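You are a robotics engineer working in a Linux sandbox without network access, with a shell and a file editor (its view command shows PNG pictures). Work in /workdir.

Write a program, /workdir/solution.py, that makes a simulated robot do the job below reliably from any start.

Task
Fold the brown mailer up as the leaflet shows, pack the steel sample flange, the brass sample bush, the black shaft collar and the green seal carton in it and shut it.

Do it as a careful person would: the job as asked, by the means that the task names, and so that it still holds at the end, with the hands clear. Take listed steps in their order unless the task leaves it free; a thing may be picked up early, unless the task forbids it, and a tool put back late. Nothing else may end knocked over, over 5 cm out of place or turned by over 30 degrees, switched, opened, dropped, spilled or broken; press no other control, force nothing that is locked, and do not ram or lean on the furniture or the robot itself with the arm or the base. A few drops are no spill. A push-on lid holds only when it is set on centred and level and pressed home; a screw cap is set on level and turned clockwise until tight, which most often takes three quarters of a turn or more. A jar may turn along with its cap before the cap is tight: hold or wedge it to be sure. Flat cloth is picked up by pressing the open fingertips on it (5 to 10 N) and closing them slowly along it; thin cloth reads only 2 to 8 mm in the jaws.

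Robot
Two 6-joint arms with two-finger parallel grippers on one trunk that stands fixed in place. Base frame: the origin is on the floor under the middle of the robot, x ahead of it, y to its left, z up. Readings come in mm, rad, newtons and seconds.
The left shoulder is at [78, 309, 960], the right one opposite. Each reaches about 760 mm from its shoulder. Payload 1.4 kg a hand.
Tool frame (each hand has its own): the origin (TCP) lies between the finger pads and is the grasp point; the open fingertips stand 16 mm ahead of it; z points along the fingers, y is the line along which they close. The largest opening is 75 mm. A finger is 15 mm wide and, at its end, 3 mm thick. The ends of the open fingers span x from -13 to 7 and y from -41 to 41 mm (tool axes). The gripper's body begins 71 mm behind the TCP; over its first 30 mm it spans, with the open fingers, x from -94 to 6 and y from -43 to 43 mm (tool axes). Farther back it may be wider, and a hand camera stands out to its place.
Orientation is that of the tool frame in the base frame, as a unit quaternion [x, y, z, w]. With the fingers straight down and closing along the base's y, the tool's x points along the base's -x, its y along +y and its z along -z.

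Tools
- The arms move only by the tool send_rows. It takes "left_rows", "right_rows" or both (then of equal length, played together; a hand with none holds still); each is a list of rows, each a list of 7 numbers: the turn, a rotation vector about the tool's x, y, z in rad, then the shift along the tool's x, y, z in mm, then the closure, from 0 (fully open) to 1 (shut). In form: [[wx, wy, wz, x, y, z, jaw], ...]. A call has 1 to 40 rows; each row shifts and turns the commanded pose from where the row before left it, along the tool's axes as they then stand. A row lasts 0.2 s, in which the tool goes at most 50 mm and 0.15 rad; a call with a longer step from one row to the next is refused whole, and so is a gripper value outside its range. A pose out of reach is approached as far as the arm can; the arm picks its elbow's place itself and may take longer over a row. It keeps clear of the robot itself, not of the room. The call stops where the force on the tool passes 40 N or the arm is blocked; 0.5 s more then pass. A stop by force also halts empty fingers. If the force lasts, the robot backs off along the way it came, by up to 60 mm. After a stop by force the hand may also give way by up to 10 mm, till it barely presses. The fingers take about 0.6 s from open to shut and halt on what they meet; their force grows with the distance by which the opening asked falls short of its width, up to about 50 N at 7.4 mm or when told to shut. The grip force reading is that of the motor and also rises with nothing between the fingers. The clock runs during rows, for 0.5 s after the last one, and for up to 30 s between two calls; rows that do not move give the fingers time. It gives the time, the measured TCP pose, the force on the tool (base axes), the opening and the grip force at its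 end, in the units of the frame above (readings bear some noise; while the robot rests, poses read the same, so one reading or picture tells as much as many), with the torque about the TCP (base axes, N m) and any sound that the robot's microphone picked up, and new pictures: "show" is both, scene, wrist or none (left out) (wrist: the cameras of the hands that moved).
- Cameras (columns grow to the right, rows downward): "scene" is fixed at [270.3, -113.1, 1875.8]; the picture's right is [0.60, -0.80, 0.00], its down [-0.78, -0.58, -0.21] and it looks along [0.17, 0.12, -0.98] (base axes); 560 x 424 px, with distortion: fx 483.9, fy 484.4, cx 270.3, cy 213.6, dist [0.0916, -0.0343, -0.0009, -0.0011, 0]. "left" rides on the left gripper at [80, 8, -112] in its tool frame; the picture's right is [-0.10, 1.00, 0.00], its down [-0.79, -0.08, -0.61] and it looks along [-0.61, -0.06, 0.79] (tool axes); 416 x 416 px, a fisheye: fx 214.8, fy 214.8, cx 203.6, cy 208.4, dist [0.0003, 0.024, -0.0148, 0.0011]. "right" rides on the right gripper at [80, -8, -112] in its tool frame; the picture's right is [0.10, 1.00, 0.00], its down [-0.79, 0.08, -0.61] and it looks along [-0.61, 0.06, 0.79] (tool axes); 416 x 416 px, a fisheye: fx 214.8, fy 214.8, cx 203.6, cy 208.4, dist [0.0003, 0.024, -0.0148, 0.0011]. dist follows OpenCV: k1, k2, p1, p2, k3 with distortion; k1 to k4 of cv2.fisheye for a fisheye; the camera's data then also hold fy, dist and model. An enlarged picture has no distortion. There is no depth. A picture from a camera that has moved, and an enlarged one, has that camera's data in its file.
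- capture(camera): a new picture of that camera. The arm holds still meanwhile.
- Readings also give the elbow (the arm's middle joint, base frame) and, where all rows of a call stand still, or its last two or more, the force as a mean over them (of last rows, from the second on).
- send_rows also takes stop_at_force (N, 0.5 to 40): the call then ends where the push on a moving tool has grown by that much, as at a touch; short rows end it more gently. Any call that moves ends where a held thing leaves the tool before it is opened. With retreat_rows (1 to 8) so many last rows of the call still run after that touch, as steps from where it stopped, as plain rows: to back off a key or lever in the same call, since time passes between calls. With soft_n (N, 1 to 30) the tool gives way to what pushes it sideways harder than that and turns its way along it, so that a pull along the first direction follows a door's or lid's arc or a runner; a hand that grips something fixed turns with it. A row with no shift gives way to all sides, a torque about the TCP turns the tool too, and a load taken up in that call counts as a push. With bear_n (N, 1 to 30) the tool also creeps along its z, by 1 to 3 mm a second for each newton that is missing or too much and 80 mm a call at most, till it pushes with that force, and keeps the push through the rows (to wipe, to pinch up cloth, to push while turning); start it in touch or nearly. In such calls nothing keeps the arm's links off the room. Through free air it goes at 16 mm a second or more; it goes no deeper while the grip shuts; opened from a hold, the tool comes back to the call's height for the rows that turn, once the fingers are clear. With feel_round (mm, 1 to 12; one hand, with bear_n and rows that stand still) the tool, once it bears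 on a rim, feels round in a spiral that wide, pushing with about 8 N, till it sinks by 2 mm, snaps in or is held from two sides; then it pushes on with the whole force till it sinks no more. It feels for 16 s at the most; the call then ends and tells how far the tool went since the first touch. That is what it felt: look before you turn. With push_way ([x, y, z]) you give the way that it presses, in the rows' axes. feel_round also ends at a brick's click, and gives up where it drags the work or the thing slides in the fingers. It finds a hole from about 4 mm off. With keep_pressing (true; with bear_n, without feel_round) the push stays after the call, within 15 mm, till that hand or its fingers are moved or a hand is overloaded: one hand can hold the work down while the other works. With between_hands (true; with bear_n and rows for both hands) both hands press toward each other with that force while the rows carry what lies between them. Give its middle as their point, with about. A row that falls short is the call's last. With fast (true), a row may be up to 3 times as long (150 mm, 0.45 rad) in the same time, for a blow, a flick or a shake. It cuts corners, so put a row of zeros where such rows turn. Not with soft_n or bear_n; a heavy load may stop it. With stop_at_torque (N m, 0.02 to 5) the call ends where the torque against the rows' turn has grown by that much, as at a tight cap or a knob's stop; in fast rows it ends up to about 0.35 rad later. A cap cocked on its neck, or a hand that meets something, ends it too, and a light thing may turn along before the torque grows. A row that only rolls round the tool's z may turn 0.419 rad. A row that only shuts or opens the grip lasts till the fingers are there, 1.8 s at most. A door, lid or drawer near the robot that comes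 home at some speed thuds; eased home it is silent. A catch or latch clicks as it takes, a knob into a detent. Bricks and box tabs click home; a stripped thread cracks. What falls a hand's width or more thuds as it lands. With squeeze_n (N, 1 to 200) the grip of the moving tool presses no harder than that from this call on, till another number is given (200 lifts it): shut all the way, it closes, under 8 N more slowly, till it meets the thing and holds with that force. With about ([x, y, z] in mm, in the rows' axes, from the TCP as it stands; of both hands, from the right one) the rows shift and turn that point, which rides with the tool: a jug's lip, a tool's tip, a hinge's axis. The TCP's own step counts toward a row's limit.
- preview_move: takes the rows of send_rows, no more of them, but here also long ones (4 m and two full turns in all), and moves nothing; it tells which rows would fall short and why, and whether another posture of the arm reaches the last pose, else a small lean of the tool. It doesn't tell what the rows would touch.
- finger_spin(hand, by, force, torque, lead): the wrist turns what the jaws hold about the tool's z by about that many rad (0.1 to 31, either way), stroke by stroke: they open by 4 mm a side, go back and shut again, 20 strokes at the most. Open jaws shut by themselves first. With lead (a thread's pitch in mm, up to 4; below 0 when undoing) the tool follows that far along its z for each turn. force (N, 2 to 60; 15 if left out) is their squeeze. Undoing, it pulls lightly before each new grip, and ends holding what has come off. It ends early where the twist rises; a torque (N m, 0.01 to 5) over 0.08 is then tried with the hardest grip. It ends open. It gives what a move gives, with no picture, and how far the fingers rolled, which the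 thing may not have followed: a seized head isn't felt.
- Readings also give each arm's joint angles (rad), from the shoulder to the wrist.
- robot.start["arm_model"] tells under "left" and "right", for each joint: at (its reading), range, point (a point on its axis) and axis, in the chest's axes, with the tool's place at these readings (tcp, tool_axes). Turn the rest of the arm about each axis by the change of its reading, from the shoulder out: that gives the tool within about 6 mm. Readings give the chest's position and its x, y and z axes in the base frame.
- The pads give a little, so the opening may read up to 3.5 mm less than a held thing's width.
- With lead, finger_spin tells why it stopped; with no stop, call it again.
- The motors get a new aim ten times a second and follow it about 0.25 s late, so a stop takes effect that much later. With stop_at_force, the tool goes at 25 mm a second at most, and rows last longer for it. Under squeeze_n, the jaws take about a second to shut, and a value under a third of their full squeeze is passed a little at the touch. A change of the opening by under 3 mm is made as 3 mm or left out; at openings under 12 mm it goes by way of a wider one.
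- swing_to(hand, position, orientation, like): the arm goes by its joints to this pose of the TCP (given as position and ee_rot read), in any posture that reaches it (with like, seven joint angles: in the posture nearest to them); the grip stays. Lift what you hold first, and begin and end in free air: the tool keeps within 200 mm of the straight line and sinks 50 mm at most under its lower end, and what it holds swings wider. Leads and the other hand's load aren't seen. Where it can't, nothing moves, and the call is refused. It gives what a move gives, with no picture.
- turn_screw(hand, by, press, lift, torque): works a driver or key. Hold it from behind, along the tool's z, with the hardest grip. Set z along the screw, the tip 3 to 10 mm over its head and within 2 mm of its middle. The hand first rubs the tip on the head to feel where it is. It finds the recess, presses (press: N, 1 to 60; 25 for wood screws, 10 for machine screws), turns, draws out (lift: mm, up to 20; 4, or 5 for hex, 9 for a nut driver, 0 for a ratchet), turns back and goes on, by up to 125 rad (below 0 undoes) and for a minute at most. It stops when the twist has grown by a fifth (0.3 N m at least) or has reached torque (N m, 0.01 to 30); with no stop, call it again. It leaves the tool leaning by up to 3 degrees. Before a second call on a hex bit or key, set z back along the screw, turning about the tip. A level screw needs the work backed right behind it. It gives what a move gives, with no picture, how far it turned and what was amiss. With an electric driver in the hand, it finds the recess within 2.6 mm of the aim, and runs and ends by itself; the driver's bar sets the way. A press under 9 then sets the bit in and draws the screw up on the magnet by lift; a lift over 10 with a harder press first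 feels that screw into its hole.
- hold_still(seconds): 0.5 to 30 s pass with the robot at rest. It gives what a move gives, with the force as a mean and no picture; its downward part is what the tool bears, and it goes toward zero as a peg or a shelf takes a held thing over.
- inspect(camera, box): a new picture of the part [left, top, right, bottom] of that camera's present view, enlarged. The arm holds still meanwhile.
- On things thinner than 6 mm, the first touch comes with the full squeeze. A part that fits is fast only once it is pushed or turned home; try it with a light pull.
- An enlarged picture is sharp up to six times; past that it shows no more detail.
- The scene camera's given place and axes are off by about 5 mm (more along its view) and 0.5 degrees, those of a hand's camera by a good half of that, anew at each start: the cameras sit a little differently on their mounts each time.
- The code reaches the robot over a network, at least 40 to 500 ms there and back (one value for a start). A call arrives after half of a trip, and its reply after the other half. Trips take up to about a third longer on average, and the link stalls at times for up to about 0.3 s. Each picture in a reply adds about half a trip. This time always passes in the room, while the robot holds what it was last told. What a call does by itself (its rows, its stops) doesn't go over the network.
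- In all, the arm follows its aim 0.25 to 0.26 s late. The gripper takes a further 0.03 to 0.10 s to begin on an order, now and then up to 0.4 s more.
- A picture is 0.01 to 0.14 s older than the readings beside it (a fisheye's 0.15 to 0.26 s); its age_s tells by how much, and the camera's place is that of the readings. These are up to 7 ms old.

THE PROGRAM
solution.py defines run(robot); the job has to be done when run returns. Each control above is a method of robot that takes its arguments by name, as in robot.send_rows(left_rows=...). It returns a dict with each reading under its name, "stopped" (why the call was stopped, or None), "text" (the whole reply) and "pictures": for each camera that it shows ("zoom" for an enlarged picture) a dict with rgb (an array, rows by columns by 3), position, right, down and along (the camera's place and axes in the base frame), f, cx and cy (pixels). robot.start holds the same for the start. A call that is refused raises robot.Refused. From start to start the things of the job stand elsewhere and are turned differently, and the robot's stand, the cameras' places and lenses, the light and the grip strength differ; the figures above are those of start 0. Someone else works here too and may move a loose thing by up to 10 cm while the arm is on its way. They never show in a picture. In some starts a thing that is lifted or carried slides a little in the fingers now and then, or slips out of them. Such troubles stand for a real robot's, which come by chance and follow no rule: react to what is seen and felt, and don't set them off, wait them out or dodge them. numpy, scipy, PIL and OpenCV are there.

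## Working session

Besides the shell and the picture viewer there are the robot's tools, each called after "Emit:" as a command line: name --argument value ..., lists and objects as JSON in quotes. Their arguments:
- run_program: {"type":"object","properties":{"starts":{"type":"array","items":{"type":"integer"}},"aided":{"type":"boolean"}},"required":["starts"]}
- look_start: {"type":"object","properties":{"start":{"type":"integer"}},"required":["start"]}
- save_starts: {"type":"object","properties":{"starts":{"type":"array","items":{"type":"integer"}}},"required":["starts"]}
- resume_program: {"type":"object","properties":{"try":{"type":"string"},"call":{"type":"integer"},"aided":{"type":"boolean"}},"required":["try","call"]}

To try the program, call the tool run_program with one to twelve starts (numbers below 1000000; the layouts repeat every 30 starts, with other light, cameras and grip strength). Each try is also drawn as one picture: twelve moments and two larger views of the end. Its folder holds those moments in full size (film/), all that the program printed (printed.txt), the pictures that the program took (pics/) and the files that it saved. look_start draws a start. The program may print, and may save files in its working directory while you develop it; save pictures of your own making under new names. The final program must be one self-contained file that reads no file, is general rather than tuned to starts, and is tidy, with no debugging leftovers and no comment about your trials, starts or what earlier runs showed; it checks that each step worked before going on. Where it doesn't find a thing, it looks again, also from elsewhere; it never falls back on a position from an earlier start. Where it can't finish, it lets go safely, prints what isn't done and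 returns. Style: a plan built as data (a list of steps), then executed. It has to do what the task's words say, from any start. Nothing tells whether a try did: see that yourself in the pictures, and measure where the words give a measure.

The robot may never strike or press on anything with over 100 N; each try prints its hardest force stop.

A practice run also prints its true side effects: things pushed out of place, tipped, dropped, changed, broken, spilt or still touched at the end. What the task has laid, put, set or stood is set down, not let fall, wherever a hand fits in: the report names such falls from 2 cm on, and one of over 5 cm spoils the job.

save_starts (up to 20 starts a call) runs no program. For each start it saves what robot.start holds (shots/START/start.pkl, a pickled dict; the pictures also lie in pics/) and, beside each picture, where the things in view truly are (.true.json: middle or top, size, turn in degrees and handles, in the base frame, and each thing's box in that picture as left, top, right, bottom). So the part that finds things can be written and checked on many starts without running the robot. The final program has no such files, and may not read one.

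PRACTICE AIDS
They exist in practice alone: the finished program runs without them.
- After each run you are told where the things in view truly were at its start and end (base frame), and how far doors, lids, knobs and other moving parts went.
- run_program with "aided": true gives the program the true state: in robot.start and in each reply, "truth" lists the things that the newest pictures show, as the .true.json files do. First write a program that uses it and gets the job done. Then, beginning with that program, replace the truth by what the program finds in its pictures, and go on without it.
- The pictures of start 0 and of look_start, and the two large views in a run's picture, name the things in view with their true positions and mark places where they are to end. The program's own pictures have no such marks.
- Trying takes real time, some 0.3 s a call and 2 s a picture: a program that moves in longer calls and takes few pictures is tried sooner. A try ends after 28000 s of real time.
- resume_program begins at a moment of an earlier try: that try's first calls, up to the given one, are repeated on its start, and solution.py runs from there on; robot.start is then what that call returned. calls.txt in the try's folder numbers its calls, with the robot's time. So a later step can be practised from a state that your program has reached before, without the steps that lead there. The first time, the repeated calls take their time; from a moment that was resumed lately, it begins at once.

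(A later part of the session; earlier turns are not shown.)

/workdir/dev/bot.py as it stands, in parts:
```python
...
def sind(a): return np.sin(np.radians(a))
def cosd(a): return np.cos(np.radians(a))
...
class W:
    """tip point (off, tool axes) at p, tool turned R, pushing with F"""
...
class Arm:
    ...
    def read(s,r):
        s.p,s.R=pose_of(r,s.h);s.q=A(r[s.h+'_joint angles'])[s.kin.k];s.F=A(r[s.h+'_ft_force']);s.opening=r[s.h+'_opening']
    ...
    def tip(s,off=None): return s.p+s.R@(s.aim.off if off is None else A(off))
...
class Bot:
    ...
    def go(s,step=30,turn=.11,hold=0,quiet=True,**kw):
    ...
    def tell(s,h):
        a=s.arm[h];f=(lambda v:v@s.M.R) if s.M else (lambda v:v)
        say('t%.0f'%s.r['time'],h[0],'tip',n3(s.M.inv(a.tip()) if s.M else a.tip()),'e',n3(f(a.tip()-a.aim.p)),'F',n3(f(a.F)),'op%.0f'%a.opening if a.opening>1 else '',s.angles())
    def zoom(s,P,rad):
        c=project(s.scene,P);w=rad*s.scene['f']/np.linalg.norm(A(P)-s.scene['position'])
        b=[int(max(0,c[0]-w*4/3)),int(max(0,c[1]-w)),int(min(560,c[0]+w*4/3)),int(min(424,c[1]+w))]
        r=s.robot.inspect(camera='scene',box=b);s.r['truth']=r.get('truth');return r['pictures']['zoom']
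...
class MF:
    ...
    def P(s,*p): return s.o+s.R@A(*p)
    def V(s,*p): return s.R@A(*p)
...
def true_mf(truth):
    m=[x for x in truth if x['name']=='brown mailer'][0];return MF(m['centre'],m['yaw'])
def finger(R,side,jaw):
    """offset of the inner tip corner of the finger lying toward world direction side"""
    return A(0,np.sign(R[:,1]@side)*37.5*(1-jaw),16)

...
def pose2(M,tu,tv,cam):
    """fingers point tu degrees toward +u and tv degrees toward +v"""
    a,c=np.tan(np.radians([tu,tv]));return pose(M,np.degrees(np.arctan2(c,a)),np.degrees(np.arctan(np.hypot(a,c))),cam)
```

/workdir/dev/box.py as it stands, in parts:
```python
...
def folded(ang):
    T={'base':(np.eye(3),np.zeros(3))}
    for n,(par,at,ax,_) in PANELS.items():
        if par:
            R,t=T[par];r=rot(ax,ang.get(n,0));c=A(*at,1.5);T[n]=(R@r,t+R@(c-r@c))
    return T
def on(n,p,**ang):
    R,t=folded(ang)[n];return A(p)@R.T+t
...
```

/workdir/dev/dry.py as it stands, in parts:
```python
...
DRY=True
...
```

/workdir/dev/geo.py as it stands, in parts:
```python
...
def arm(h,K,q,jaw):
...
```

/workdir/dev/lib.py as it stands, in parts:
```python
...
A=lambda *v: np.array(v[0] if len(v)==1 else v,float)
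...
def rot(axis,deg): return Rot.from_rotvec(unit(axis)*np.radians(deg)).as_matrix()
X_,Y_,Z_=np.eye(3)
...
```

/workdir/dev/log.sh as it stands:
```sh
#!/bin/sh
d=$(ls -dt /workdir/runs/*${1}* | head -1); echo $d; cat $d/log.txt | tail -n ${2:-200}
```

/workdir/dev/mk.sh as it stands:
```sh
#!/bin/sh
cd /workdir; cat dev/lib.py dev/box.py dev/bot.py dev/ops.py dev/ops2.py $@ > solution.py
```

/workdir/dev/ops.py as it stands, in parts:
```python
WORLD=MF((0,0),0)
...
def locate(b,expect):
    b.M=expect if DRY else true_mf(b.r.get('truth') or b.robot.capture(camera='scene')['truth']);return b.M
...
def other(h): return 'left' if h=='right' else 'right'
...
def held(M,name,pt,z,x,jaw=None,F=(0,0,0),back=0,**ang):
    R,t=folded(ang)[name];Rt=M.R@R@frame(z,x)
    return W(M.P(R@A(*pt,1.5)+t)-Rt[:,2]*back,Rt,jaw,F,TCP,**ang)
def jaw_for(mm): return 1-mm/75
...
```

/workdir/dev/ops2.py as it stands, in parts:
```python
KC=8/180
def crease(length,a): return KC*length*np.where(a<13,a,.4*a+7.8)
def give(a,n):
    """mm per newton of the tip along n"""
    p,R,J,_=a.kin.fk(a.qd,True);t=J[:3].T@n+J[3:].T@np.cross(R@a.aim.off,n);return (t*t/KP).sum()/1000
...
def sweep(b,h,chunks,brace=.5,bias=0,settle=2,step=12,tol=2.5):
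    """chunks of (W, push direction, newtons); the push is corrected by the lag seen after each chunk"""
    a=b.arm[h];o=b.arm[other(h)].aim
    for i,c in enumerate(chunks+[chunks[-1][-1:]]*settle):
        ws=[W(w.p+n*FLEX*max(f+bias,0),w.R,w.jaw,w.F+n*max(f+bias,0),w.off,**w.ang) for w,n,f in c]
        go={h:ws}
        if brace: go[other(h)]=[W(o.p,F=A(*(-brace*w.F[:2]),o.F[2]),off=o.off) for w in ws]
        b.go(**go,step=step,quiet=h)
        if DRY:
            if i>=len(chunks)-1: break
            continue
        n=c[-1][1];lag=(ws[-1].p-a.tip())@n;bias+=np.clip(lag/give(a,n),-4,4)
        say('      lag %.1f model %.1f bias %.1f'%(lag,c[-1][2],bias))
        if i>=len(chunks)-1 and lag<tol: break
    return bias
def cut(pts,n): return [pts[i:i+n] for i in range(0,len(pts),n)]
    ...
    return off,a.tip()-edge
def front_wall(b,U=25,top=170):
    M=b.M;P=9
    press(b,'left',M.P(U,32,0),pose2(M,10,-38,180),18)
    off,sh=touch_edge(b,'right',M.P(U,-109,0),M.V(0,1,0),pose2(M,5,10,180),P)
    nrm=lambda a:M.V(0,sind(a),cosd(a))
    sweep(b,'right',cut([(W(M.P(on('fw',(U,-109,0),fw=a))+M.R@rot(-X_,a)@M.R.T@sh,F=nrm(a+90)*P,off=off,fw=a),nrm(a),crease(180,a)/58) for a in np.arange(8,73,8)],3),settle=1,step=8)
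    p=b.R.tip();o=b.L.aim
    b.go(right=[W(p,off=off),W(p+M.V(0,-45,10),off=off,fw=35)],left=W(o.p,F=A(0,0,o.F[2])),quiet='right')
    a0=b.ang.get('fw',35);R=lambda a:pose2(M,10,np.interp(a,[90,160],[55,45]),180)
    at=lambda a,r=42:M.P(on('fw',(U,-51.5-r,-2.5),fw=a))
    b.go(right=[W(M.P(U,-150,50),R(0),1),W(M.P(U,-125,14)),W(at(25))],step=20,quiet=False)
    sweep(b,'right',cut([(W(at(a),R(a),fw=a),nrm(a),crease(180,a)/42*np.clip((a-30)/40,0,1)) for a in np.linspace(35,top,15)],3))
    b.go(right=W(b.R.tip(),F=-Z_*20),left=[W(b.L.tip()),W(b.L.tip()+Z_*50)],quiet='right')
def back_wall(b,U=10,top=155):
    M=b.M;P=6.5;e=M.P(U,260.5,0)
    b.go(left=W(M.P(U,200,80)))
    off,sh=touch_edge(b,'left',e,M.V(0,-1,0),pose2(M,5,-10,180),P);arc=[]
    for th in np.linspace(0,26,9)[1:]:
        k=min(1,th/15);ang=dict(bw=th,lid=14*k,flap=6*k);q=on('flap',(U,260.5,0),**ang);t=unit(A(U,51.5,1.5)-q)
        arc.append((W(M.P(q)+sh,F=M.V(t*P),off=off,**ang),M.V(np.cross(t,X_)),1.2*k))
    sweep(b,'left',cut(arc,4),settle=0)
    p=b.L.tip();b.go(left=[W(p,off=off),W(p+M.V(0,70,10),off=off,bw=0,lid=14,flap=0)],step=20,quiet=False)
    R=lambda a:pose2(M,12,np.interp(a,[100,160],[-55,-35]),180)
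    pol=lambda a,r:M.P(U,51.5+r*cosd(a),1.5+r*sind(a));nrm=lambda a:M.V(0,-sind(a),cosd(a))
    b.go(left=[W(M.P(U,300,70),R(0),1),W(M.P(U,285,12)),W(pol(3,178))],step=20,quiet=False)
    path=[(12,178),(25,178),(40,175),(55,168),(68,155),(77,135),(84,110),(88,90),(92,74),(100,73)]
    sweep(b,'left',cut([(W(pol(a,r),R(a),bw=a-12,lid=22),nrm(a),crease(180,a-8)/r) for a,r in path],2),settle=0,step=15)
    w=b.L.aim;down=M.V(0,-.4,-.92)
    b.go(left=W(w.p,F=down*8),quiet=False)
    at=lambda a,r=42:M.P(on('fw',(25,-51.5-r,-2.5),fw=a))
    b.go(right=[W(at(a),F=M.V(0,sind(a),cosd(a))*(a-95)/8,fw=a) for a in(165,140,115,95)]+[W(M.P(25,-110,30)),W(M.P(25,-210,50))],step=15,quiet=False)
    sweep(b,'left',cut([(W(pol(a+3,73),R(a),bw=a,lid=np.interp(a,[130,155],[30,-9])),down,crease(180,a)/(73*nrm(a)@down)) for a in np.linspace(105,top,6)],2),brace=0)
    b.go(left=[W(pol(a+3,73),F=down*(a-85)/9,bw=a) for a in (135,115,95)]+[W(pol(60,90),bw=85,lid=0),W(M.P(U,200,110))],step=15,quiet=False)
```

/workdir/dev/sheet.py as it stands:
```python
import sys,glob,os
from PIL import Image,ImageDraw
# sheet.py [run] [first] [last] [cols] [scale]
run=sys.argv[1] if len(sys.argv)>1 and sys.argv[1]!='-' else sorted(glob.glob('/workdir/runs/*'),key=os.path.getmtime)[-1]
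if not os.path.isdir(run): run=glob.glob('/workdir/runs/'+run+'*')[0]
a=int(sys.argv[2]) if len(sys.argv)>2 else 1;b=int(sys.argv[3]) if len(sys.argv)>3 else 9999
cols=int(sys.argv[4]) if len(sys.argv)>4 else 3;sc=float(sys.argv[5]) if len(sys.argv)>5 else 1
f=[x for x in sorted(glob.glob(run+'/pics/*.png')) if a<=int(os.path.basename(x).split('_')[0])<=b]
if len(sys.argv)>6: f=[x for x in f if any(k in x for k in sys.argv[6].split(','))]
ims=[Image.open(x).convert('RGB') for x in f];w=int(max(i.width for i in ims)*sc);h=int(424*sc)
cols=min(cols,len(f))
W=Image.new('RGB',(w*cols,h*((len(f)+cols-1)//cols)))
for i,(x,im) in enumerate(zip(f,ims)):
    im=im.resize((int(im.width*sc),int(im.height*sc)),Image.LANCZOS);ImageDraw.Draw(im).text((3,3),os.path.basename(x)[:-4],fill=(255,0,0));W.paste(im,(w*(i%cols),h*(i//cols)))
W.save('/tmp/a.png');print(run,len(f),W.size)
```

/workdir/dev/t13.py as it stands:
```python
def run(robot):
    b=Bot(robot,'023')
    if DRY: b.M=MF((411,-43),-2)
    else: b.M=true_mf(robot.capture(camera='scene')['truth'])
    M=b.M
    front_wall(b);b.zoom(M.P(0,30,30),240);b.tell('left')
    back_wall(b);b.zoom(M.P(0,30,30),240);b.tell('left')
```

```bash
cd /workdir; sh dev/log.sh; python3 dev/sheet.py - 1 99 3 1
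```

```text
/workdir/runs/027_start14
t25 l tip 25,34,0 e 0,2,-3 F -1,2,18   @411,-43,-2
t30 r tip 20,-105,1 e -0,2,1 F -0,-10,3 op75  @411,-43,-2
t31 r tip 20,-103,14 e 0,-3,-9 F 0,-10,-3 op75 fw=13 @411,-43,-2
      lag 9.1 model 2.4 bias 2.6
t33 r tip 20,-88,42 e 0,-1,0 F -1,-13,4 op75 fw=46 @411,-43,-2
      lag 0.7 model 3.7 bias 2.7
t34 r tip 20,-54,58 e -0,13,5 F 1,-6,12 op75 fw=85 @411,-43,-2
      lag -13.6 model 5.0 bias 0.7
t36 r tip 22,-98,66 e 2,1,-2 F 1,1,-1 op75 fw=47 @411,-43,-2
t40 r tip 23,-92,12 e -2,-1,-3 F 1,-1,-1  fw=47 @411,-43,-2
t41 r tip 24,-75,36 e -1,4,2 F 2,-1,-2  fw=58 @411,-43,-2
      lag -4.0 model 3.4 bias -0.8
t43 r tip 20,-50,47 e -5,9,4 F 3,-2,-4  fw=91 @411,-43,-2
      lag -9.1 model 7.8 bias -3.7
t44 r tip 22,-32,41 e -3,5,-0 F -0,-3,-1  fw=114 @411,-43,-2
      lag -5.1 model 10.0 bias -6.6
t45 r tip 22,-19,31 e -3,2,1 F -4,-4,5  fw=135 @411,-43,-2
      lag -0.2 model 12.2 bias -6.7
t47 r tip 21,-15,24 e -4,-4,13 F -3,-8,14  fw=144 rfe=-19 lfe=-19 @411,-43,-2
      lag 13.6 model 14.4 bias -2.9
t48 r tip 21,-13,20 e -4,-3,11 F -3,-6,16  fw=148 rfe=-30 lfe=-30 @411,-43,-2
      lag 11.4 model 14.4 bias 0.3
t49 r tip 21,-11,16 e -4,-1,8 F -1,-6,18  fw=153 rfe=-50 lfe=-50 @411,-43,-2
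      lag 8.0 model 14.4 bias 2.6
t51 r tip 18,-14,10 e -2,-2,-7 F 2,2,15  fw=162 rfe=-74 lfe=-74 @411,-43,-2
t51 l tip 28,33,55 e 3,0,5 F 2,-0,-2  fw=162 rfe=-74 lfe=-74 @411,-43,-2
t60 l tip 8,258,-0 e -1,0,0 F -1,7,4 op75 fw=162 rfe=-76 lfe=-76 @411,-43,-2
t62 l tip 8,240,83 e 0,-0,1 F -0,6,0 op75 fw=162 flap=5 rfe=-76 lid=14 bw=12 lfe=-76 @411,-43,-2
      lag -1.1 model 1.0 bias -0.4
t64 l tip 9,205,125 e 1,-9,-2 F -1,3,-0 op75 fw=162 flap=6 rfe=-76 lid=36 bw=13 lfe=-76 @411,-43,-2
      lag -4.0 model 1.2 bias -1.4
t66 l tip 8,275,134 e -1,0,-1 F 1,-0,-1 op75 fw=162 rfe=-76 lfe=-76 lid=9 @411,-43,-2
t69 l tip 11,233,10 e 1,4,-1 F 3,2,-1  fw=162 rfe=-76 lid=14 lfe=-76 @411,-43,-2
t71 l tip 9,213,77 e -1,-0,-0 F 2,0,-4  flap=2 fw=162 rfe=-76 lid=26 bw=9 lfe=-76 @411,-43,-2
      lag 0.2 model 0.7 bias 0.0
t74 l tip 9,149,138 e -1,2,-2 F 2,2,-2  flap=3 fw=162 rfe=-76 lid=40 bw=27 lfe=-76 @411,-43,-2
      lag 2.5 model 1.3 bias 0.5
t76 l tip 10,75,144 e 0,-6,11 F 1,2,2  fw=162 lid=50 rfe=-76 bw=50 lfe=-76 @410,-43,-2
      lag -8.5 model 2.1 bias -1.8
t77 l tip 11,50,102 e 1,-4,10 F -1,2,3  fw=162 lid=83 rfe=-76 bw=46 lfe=-76 @410,-43,-2
      lag -4.8 model 3.5 bias -3.4
t79 l tip 12,35,80 e 2,-3,7 F -4,1,2  lid=107 fw=162 bw=42 rfe=-76 lfe=-76 @410,-43,-2
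      lag -1.9 model 4.9 bias -4.3
t80 l tip 11,37,59 e 1,-1,-14 F 1,0,4  lid=128 fw=162 bw=29 rfe=-76 lfe=-76 @410,-43,-2
t85 r tip 27,-210,50 e 2,0,-0 F -2,2,1  lid=129 bw=29 fw=97 rfe=-44 @410,-43,-2
t86 l tip 4,19,49 e -6,2,-15 F -1,1,4  lid=135 bw=35 fw=97 rfe=-44 @404,-55,-2
      lag -12.5 model 7.8 bias -3.8
t88 l tip 8,-4,50 e -2,-1,1 F -2,2,4  lid=135 bw=34 fw=97 rfe=-44 @408,-79,-3
      lag 0.0 model 7.3 bias -3.8
t89 l tip 16,-28,46 e 6,-11,18 F -2,3,7  lid=136 bw=35 flap=-4 fw=97 rw=-2 lw=-2 rfe=-44 @415,-102,-2
      lag 12.3 model 7.6 bias 0.2
t91 l tip 16,-29,44 e 6,-11,18 F -3,4,12  lid=137 bw=35 flap=-8 fw=97 rw=-4 lw=-4 rfe=-44 @415,-102,-2
      lag 11.6 model 7.6 bias 4.2
t92 l tip 16,-29,42 e 6,-11,17 F -2,6,14  lid=138 bw=36 flap=-12 fw=96 rw=-6 lw=-6 rfe=-44 @415,-103,-2
      lag 11.0 model 7.6 bias 8.0
t96 l tip 13,202,110 e 3,2,-0 F -0,0,-1  fw=97 rfe=-44 lid=82 lfe=-44 bw=20 @403,-91,-2
t96 l tip 13,202,110 e 3,2,-0 F -0,0,-1  fw=97 rfe=-44 lid=82 lfe=-44 bw=20 @403,-91,-2
/workdir/runs/027_start14 3 (1680, 424)
```

```bash
cd /workdir
python3 - <<'E'
s=open('/workdir/dev/ops2.py').read()
s=s.replace("KC=8/180","KC=4.5/180").replace("bias+=np.clip(lag/give(a,n),-4,4)","bias+=np.clip(.7*lag/give(a,n),-3,3)")
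s=s.replace("crease(180,a)/58) for a in np.arange(8,73,8)]","1.5+crease(180,a)/45) for a in np.arange(8,73,8)]")
s=s.replace("def front_wall(b,U=25,top=170)","def front_wall(b,U=25,top=142)")
s=s.replace("np.clip((a-30)/40,0,1)) for a in np.linspace(35,top,15)],3))","np.clip((a-35)/45,0,1)) for a in np.linspace(35,top,12)],4),settle=1)")
s=s.replace("b.go(right=W(b.R.tip(),F=-Z_*20),","b.go(right=W(b.R.tip(),F=M.V(0,4,-15)),")
i=s.index("    R=lambda a:pose2(M,12")
s=s[:i]+'''    R=lambda a:pose2(M,12,np.interp(a,[100,150],[-55,-40]),180)
    pol=lambda a,r:M.P(U,51.5+r*cosd(a),1.5+r*sind(a));nrm=lambda a:M.V(0,-sind(a),cosd(a))
    b.go(left=[W(M.P(U,300,70),R(0),1),W(M.P(U,285,12)),W(pol(3,174))],step=20,quiet=False)
    sweep(b,'left',cut([(W(pol(a,176),R(0),bw=a*.72,lid=a*.38),nrm(a),crease(180,a*.72)/176) for a in np.arange(14,113,14)],4),settle=0,step=25)
    b.go(left=[W(pol(a,180),bw=42,lid=18) for a in (95,75,55,35)]+[W(pol(22,190)),W(M.P(U,130,26))],step=25,quiet=False)
    at=lambda a:M.P(on('bw',(U,51.5+44,-2.5),bw=a))
    sweep(b,'left',cut([(W(at(a),R(a),bw=a,lid=np.interp(a,[100,145],[18,-25])),nrm(a),crease(180,a)/44*np.clip((a-35)/45,0,1)) for a in np.linspace(40,top,12)],4),settle=1)
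    b.go(left=W(b.L.tip(),F=M.V(0,-4,-13)),quiet=False,hold=2)
    b.go(left=[W(at(a),F=nrm(a)*(a-80)/14,bw=a) for a in (130,110,90)]+[W(at(65),bw=80,lid=0),W(M.P(U,200,90))],step=15,quiet=False)
    at=lambda a,r=42:M.P(on('fw',(25,-51.5-r,-2.5),fw=a))
    b.go(right=[W(at(a),F=M.V(0,sind(a),cosd(a))*(a-80)/14,fw=a) for a in(130,110,90)]+[W(at(65),fw=80),W(M.P(25,-170,80))],step=15,quiet=False)
'''
s=s.replace("def back_wall(b,U=10,top=155)","def back_wall(b,U=10,top=142)")
open('/workdir/dev/ops2.py','w').write(s)
E
python3 dev/dry.py dev/t13.py 14 | tail -22 ; sh dev/mk.sh dev/t13.py
```

```text
  r guard 195 hands 87 table 13 minx 318 joint 0.57 r.fw:3 
  l+r guard 237 hands 99 table 10 minx 297 joint 0.60 r.fw:-1 
  l+r guard 197 hands 82 table 10 minx 298 joint 0.62 r.fw:6 
  l+r guard 166 hands 54 table 10 minx 298 joint 0.71  
  l+r guard 162 hands 47 table 10 minx 302 joint 0.80  
  l guard 205 hands 80 table 65 minx 317 joint 0.89  
  l guard 298 hands 99 table 27 minx 323 joint 0.85  
  l guard 295 hands 99 table 13 minx 321 joint 1.01  
  l+r guard 270 hands 99 table 13 minx 302 joint 0.80  
  l+r guard 268 hands 99 table 24 minx 302 joint 0.78  
  l+r guard 253 hands 99 table 34 minx 302 joint 0.62  
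  l guard 261 hands 99 table 140 minx 321 joint 0.59  
  l guard 359 hands 99 table 9 minx 323 joint 0.57 l.flap:-1 
  l+r guard 331 hands 99 table 26 minx 300 joint 0.57 l.flap:-1 
  l+r guard 168 hands 55 table 34 minx 301 joint 0.62 l.flap:-1 
  l guard 194 hands 70 table 25 minx 314 joint 0.57 l.flap:-1 
  l+r guard 232 hands 88 table 25 minx 300 joint 0.63 l.bw:-1 l.lid:-1 l.flap:0 l.rw:-1 
  l+r guard 195 hands 61 table 34 minx 301 joint 0.69 l.bw:7 l.lid:7 
  l+r guard 155 hands 34 table 34 minx 301 joint 0.80 r.lid:-1 r.flap:1 r.rw:2 
  l guard 159 hands 34 table 36 minx 288 joint 0.98 r.lid:-1 r.flap:1 r.rw:2 
  l guard 169 hands 37 table 39 minx 294 joint 0.81 l.lid:-1 r.lid:-1 r.flap:-1 r.rw:-1 l.rw:-1 
  r guard 350 hands 99 table 36 minx 303 joint 0.70  
```

Emit:
resume_program --try "023_start14" --call 6 --aided true

```text
start 14: the program ran to its end; ended at 92 s after 35 calls; force stops 0; side effects: none; picture: runs/028_start14/film.png
truly, at the start (base frame, mm): brown mailer middle [414.0, -15.0, 721.0], turned -84.0 degrees; steel sample flange middle [363.0, 288.0, 729.0], turned -167.0 degrees; brown mailer inside top [418.0, -15.0, 723.0], turned -84.0 degrees; brass sample bush middle [500.0, 265.0, 730.0], turned 93.0 degrees; black shaft collar middle [505.0, -233.0, 729.0], turned 64.0 degrees; green seal carton middle [566.0, -346.0, 729.0], turned -19.0 degrees; brown mailer left front ear middle [324.0, 89.0, 721.0], turned to -0.0 degrees (shut 90.0, open 0.0); brown mailer left outer wall middle [402.0, 107.0, 721.0], turned to -0.0 degrees (shut 90.0, open 0.0); brown mailer left wall top middle [398.0, 139.0, 721.0], turned to -0.0 degrees (shut 90.0, open 0.0); brown mailer left inner wall middle [395.0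, 170.0, 721.0], turned to -0.0 degrees (shut 90.0, open 0.0); brown mailer front wall middle [334.0, -23.0, 721.0], turned to 0.0 degrees (shut 90.0, open 0.0); brown mailer left back ear middle [481.0, 105.0, 721.0], turned to 0.0 degrees (shut 90.0, open 0.0); brown mailer back wall middle [494.0, -7.0, 721.0], turned to -0.0 degrees (shut 90.0, open 0.0); brown mailer right front ear middle [347.0, -135.0, 721.0], turned to -0.0 degrees (shut 90.0, open 0.0); brown mailer left lid wing middle [563.0, 104.0, 721.0], turned to 0.0 degrees (shut 90.0, open 0.0); brown mailer right outer wall middle [427.0, -137.0, 721.0], turned to -0.0 degrees (shut 90.0, open 0.0)
truly, at the end (base frame, mm): brown mailer middle [409.0, -19.0, 722.0], turned 0.0 degrees; steel sample flange middle [363.0, 288.0, 729.0], turned -167.0 degrees; brown mailer inside top [409.0, -15.0, 723.0], turned 0.0 degrees; brass sample bush middle [500.0, 265.0, 730.0], turned 93.0 degrees; black shaft collar middle [519.0, -245.0, 729.0], turned 49.0 degrees; green seal carton middle [566.0, -346.0, 729.0], turned -19.0 degrees; brown mailer lid middle [409.0, 62.0, 825.0], turned to 3.2 degrees (shut 90.0, open 0.0); brown mailer tuck flap middle [409.0, 80.0, 898.0], turned to -0.4 degrees (shut 90.0, open 0.0); brown mailer right lid wing middle [512.0, 61.0, 826.0], turned to 0.5 degrees (shut 90.0, open 0.0); brown mailer back wall middle [409.0, 41.0, 749.0], turned to 72.7 degrees (shut 90.0, open 0.0); brown mailer left lid wing middle [306.0, 62.0, 826.0], turned to 0.4 degrees (shut 90.0, open 0.0); brown mailer front wall middle [408.0, -73.0, 750.0], turned to 85.3 degrees (shut 90.0, open 0.0); brown mailer right back ear middle [522.0, 40.0, 748.0], turned to -1.1 degrees (shut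 90.0, open 0.0); brown mailer right front ear middle [521.0, -74.0, 749.0], turned to -0.9 degrees (shut 90.0, open 0.0); brown mailer left back ear middle [297.0, 41.0, 748.0], turned to -1.1 degrees (shut 90.0, open 0.0); brown mailer left front ear middle [296.0, -73.0, 749.0], turned to -0.9 degrees (shut 90.0, open 0.0)
truly, parts that move: brown mailer left front ear turns from 90 (shut) to 0 (open) degrees: -0 at the start, -14 to 0.3 on the way, -0.9 at the end; brown mailer left outer wall turns from 90 (shut) to 0 (open) degrees: -0 at the start, -0 to 0.1 on the way, 0 at the end; brown mailer left wall top turns from 90 (shut) to 0 (open) degrees: -0 at the start, -0 to -0 on the way, -0 at the end; brown mailer left inner wall turns from 90 (shut) to 0 (open) degrees: -0 at the start, -0 to -0 on the way, -0 at the end; brown mailer front wall turns from 90 (shut) to 0 (open) degrees: 0 at the start, 0 to 143.1 on the way, 85.3 at the end; brown mailer left back ear turns from 90 (shut) to 0 (open) degrees: 0 at the start, -4.5 to 0.4 on the way, -1.1 at the end; brown mailer back wall turns from 90 (shut) to 0 (open) degrees: -0 at the start, -0.1 to 138 on the way, 72.7 at the end; brown mailer right front ear turns from 90 (shut) to 0 (open) degrees: -0 at the start, -14 to 0.5 on the way, -0.9 at the end
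```

```bash
cd /workdir; sh dev/log.sh; python3 dev/sheet.py - 1 99 3 1 zoom
```

```text
/workdir/runs/028_start14
t24 l tip 25,33,0 e -0,1,-3 F -1,2,19   @411,-43,-2
t30 r tip 21,-105,1 e 0,2,1 F 0,-9,3 op75  @411,-43,-2
t31 r tip 21,-103,17 e 0,-2,-7 F 0,-10,-4 op75 fw=15 @411,-43,-2
      lag 7.1 model 3.2 bias 1.4
t33 r tip 20,-90,40 e -0,-3,-1 F 1,-11,3 op75 fw=43 @411,-43,-2
      lag 3.1 model 4.2 bias 1.8
t34 r tip 20,-51,58 e -1,16,5 F -1,-4,8 op75 fw=89 @411,-43,-2
      lag -17.0 model 5.2 bias 0.0
t36 r tip 20,-95,67 e 0,1,-1 F 3,1,-1 op75 fw=46 @411,-43,-2
t39 r tip 23,-92,12 e -2,-1,-3 F 0,-0,-1  fw=46 @411,-43,-2
t41 r tip 22,-71,36 e -3,1,-2 F 2,-3,-2  fw=62 @411,-43,-2
      lag -0.5 model 2.3 bias -0.1
t43 r tip 21,-43,41 e -4,1,-2 F 1,-4,0  fw=100 @411,-43,-2
      lag -1.4 model 5.3 bias -0.6
t44 r tip 21,-21,27 e -4,-2,-2 F -2,-5,5  fw=136 @411,-43,-2
      lag -0.4 model 6.9 bias -0.7
t46 r tip 20,-22,21 e -1,-1,-6 F 1,-1,10  fw=141 rfe=-10 lfe=-10 @411,-43,-2
t46 l tip 23,31,53 e -1,-2,2 F 1,0,-1  fw=141 rfe=-10 lfe=-10 @411,-43,-2
t55 l tip 11,258,0 e 1,-0,0 F -2,7,2 op75 fw=142 rfe=-12 lfe=-12 @411,-43,-2
t57 l tip 10,240,82 e -0,-1,0 F -1,6,0 op75 fw=143 flap=5 lid=14 rfe=-13 bw=12 lfe=-13 @410,-43,-2
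      lag -0.3 model 1.0 bias -0.1
t59 l tip 10,207,125 e -0,-7,-2 F -2,5,2 op75 fw=143 flap=6 rfe=-13 lid=38 bw=10 lfe=-13 @410,-43,-2
      lag -2.7 model 1.2 bias -0.6
t61 l tip 11,279,133 e 1,2,-2 F 3,-0,-0 op75 fw=143 rfe=-13 lfe=-13 lid=10 @410,-43,-2
t65 l tip 12,228,9 e 2,3,-1 F 2,3,-1  fw=143 lid=16 rfe=-14 lfe=-14 @410,-43,-2
t67 l tip 9,153,143 e -1,3,-4 F 3,2,-2  flap=3 fw=143 lid=37 rfe=-14 bw=29 lfe=-14 @410,-43,-2
      lag 5.2 model 0.6 bias 0.7
t70 l tip 11,-17,166 e 1,-2,2 F -2,3,1  flap=3 fw=143 lid=34 bw=89 rfe=-14 lfe=-14 @410,-43,-2
      lag -1.6 model 1.0 bias 0.2
t74 l tip 10,131,27 e -0,1,1 F 0,0,1  fw=143 lid=17 bw=40 rfe=-14 lfe=-14 @410,-43,-2
t76 l tip 10,70,42 e -0,-1,1 F 0,2,-3  fw=143 bw=69 lid=17 rfe=-14 lfe=-14 @410,-43,-2
      lag -1.4 model 2.6 bias -0.2
t78 l tip 11,38,48 e 1,-4,3 F 2,2,-0  fw=143 bw=110 lid=17 rfe=-14 @410,-43,-2
      lag -3.3 model 5.1 bias -1.3
t80 l tip 11,22,33 e 1,4,2 F -2,7,8  fw=143 bw=136 lid=-3 rfe=-14 @410,-43,-2
      lag 4.1 model 6.6 bias 0.1
t81 l tip 11,21,32 e 1,3,2 F -3,7,8  fw=143 bw=137 lid=-5 rfe=-14 rbe=-3 lbe=-3 @410,-43,-2
      lag 3.4 model 6.6 bias 1.4
t82 l tip 10,24,29 e -1,3,-3 F 3,2,9  bw=138 fw=143 lid=-6 rfe=-14 rbe=-4 lbe=-4 @410,-43,-2
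t87 l tip 13,202,93 e 3,2,3 F -1,-2,-2  fw=143 rfe=-14 bw=75 lfe=-14 lid=3 @410,-43,-2
t91 r tip 24,-170,79 e -1,0,-1 F -1,0,-1  lid=3 bw=73 fw=85 @409,-19,0
t91 l tip 13,202,93 e 3,2,3 F 0,0,-2  lid=3 bw=73 fw=85 @409,-19,0
/workdir/runs/028_start14 2 (1120, 424)
```

View /tmp/a.png

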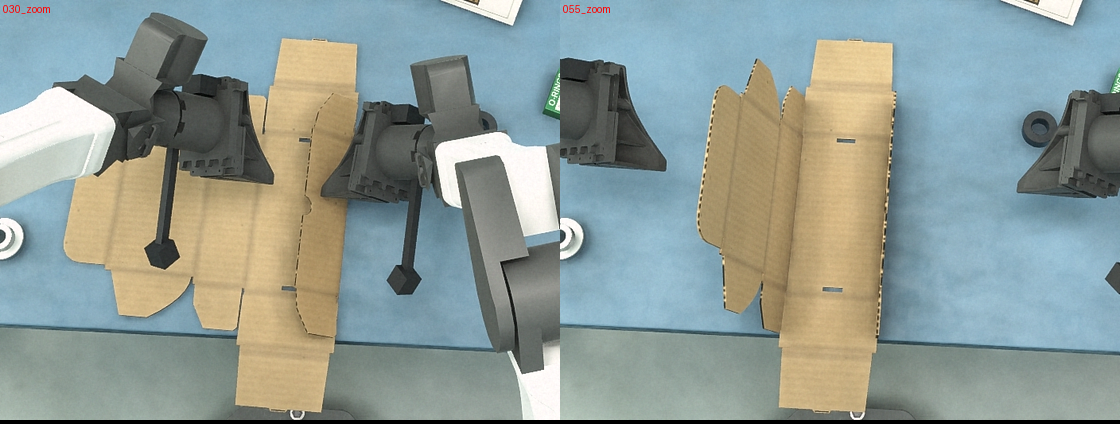

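```bash
cd /workdir
cat >> dev/ops2.py <<'E'
HAND={1:'right',-1:'left'}
def wall_grip(M,s,jaw=None,U=50,lean=25,**k):
    return held(M,'fw',(s*U,-51.5-34),(-s*sind(lean),cosd(lean),0),(s,0,0),jaw,fw=88,**k)
def take_front(b,s):
    M=b.M;h=HAND[s]
    b.go(**{h:[wall_grip(M,s,.6,back=130),wall_grip(M,s,.6,back=55)]});b.go(**{h:wall_grip(M,s,.6)},step=15)
    b.go(**{h:wall_grip(M,s,1)},hold=2,quiet=False)
def bear(b,s,N=14):
    h=HAND[s];a=b.arm[h];w=a.aim;b.go(**{h:W(w.p,F=-Z_*N,off=w.off)},quiet=False)
def leave(b,s,out=150):
    h=HAND[s];a=b.arm[h];w=a.aim;b.go(**{h:[W(w.p,off=w.off),W(w.p,jaw=.65,off=w.off)]},hold=2)
    b.go(**{h:[W(w.p-w.R[:,2]*75,off=w.off),W(b.M.P(s*(out+40),-40,110),off=w.off)]},quiet=False)
def turn(b,s,goal,yaw):
    M=b.M;h=HAND[s]
    b.go(**{h:[wall_grip(MF(M.o[:2]+(A(goal)-M.o[:2])*t,M.yaw+(yaw-M.yaw)*t),s) for t in np.linspace(0,1,10)[1:]]},quiet=False,hold=1)
    locate(b,MF(goal,yaw))
def ear(b,s,back,top=148,r=34):
    M=b.M;h=HAND[s];g=1 if back else -1;wall='bw' if back else 'fw';name='rl'[s<0]+wall[0]+'e';wa=b.ang.get(wall,80) if back else 88
    R=pose2(M,-s*50,25*back,90-90*s)
    def at(e,out=0): return M.P(on(name,(s*(90+r),g*(51.5+17),-3.5-out),**{wall:wa,name:e}))
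    def nrm(e): return M.V(folded({wall:wa,name:e})[name][0][:,2])
    p=at(0,14)
    b.go(**{h:[W(p+M.V(s*60,0,60),R,1),W(p+M.V(s*35,0,8)),W(p)]},step=20,quiet=False)
    sweep(b,h,cut([(W(at(e),**{name:e}),nrm(e),crease(52,e)/r) for e in np.linspace(0,top,12)],4),brace=0,settle=1)
    b.go(**{h:[W(at(e),F=nrm(e)*(e-80)/35,**{name:e}) for e in (125,100,80)]+[W(at(62),**{name:79}),W(at(62)+M.V(s*25,0,25))]},step=15,quiet=False)
def side(b,s):
    M=b.M;h=HAND[s];o=other(h);n='rl'[s<0];a=b.arm[h];w=b.arm[o].aim
    def chain(out,top,r=40,off=-3.5,v=0):
        ang={n+'o':out,n+'t':top/2,n+'i':top/2}
        return M.P(on(n+'i',(s*(158.1+r),v,off),**ang)),M.V(folded(ang)[n+'i'][0][:,2]),ang
    R=pose2(M,-s*50,0,90-90*s);T=M.R@rot(Y_,-s*8)@M.R.T;c=M.P(-s*93,0,0)
    b.go(**{o:W(c+T@(w.p-c),T@w.R,off=w.off),h:[W(M.P(s*250,0,60),R,1)]},quiet=False)
    b.go(**{h:[W(M.P(s*240,0,12)),W(M.P(s*192,0,12))]},step=20,quiet=False)
    b.go(**{o:[W(w.p,w.R,off=w.off),W(w.p,F=w.F,off=w.off)]},quiet=False)
    pts=[]
    for out,top in((12,8),(25,16),(40,26),(55,36),(70,46),(82,54),(90,62),(90,80)):
        p,nr,ang=chain(out,top,37);pts.append((W(p,**ang),nr,crease(105,out)/95))
    sweep(b,h,cut(pts,4),brace=0,settle=0,step=18)
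    b.go(**{h:[W(chain(out,top,37)[0]) for out,top in((70,55),(50,40),(30,25))]+[W(M.P(s*230,0,70),**chain(46,32)[2])]},quiet=False,step=20)
    Rj=lambda t:pose2(M,-s*t,15,270);pts=[];inn=M.V(-s,0,0)
    b.go(**{h:[W(M.P(s*200,-10,125),Rj(20),0,off=finger(Rj(20),inn,0)),W(M.P(s*165,-10,78),off=finger(Rj(20),inn,0))]},quiet=False)
    for out,top,gap,t in((46,32,75,20),(62,42,75,20),(78,54,75,20),(90,66,75,20),(90,85,66,20),(90,105,50,15),(90,125,40,10),(90,145,30,5)):
        p,nr,ang=chain(out,top,40,-2,-10);j=jaw_for(gap)
        pts.append((W(p,Rj(t),j,off=finger(Rj(t),inn,j),**ang),nr,crease(97,top/2)/42*min(1,(top-32)/30)))
    sweep(b,h,cut(pts,2),brace=0,settle=0,step=12)
    p=M.P(s*89.8,-10,19)
    b.go(**{h:[W(p,Rj(0),.8,**chain(90,170)[2]),W(p,Rj(0),1,**chain(90,180)[2])]},hold=3,quiet=False,step=6)
E
cat > dev/t14.py <<'E'
def run(robot):
    b=Bot(robot,'028')
    if DRY:
        b.M=M=MF((409,-19),0);b.ang=dict(fw=85,bw=76,lid=3);b.go(left=W(M.P(10,200,90),pose2(M,12,-55,180),1),right=W(M.P(25,-170,80),pose2(M,10,45,180),1));print('---')
    else: b.M=M=true_mf(robot.capture(camera='scene')['truth'])
    b.go(left=[W(M.P(-170,160,130),pose2(M,20,-20,180)),W(M.P(-170,-20,130),pose2(M,25,0,180))],right=W(A(400,-330,830),pose2(WORLD,0,30,240)))
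    take_front(b,-1);turn(b,-1,(410,0),-90);bear(b,-1)
    ear(b,1,True);ear(b,1,False);b.zoom(b.M.P(0,30,30),200);b.tell('right')
E
python3 dev/dry.py dev/t14.py 14 | sed -n '/---/,$p' ; sh dev/mk.sh dev/t14.py; tail -1 runs/028*/calls.txt
```

```text
---
  l+r guard 192 hands 99 table 89 minx 96 joint 0.42    <<<<
  l guard 155 hands 99 table 81 minx 122 joint 0.63    <<<<
  l guard 178 hands 99 table 31 minx 210 joint 0.88  
  l guard 179 hands 99 table 31 minx 227 joint 0.97 l.fw:-1 
  l guard 191 hands 99 table 31 minx 216 joint 1.00 l.fw:-1 l.lfe:5 l.bw:-1 l.lid:-1 l.lbe:5 l.lw:-1 l.flap:-1 
  l guard 343 hands 99 table 31 minx 280 joint 1.03 l.fw:-1 
  r guard 186 hands 99 table 16 minx 357 joint 0.60 l.fw:-1 r.rbe:-1 r.rw:-1 
  r guard 171 hands 92 table 17 minx 334 joint 0.80 l.fw:-1 r.rbe:-1 r.rw:1 
  r guard 140 hands 64 table 26 minx 319 joint 0.75 l.fw:-1 r.rbe:-1 
  r guard 115 hands 37 table 26 minx 323 joint 0.76 l.fw:-1 r.rbe:5 
  r guard 128 hands 47 table 27 minx 318 joint 0.75 l.fw:-1 r.rbe:0 
  r guard 186 hands 99 table 22 minx 286 joint 0.51 l.fw:-1 
  r guard 176 hands 99 table 22 minx 300 joint 0.69 l.fw:-1 r.rfe:-1 
  r guard 147 hands 72 table 23 minx 339 joint 0.69 l.fw:-1 r.rfe:-1 
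  r guard 120 hands 45 table 23 minx 318 joint 0.72 l.fw:-1 r.fw:5 r.rfe:-1 
  r guard 134 hands 56 table 24 minx 335 joint 0.68 l.fw:-1 r.rfe:0 
41 91.2 s inspect
```

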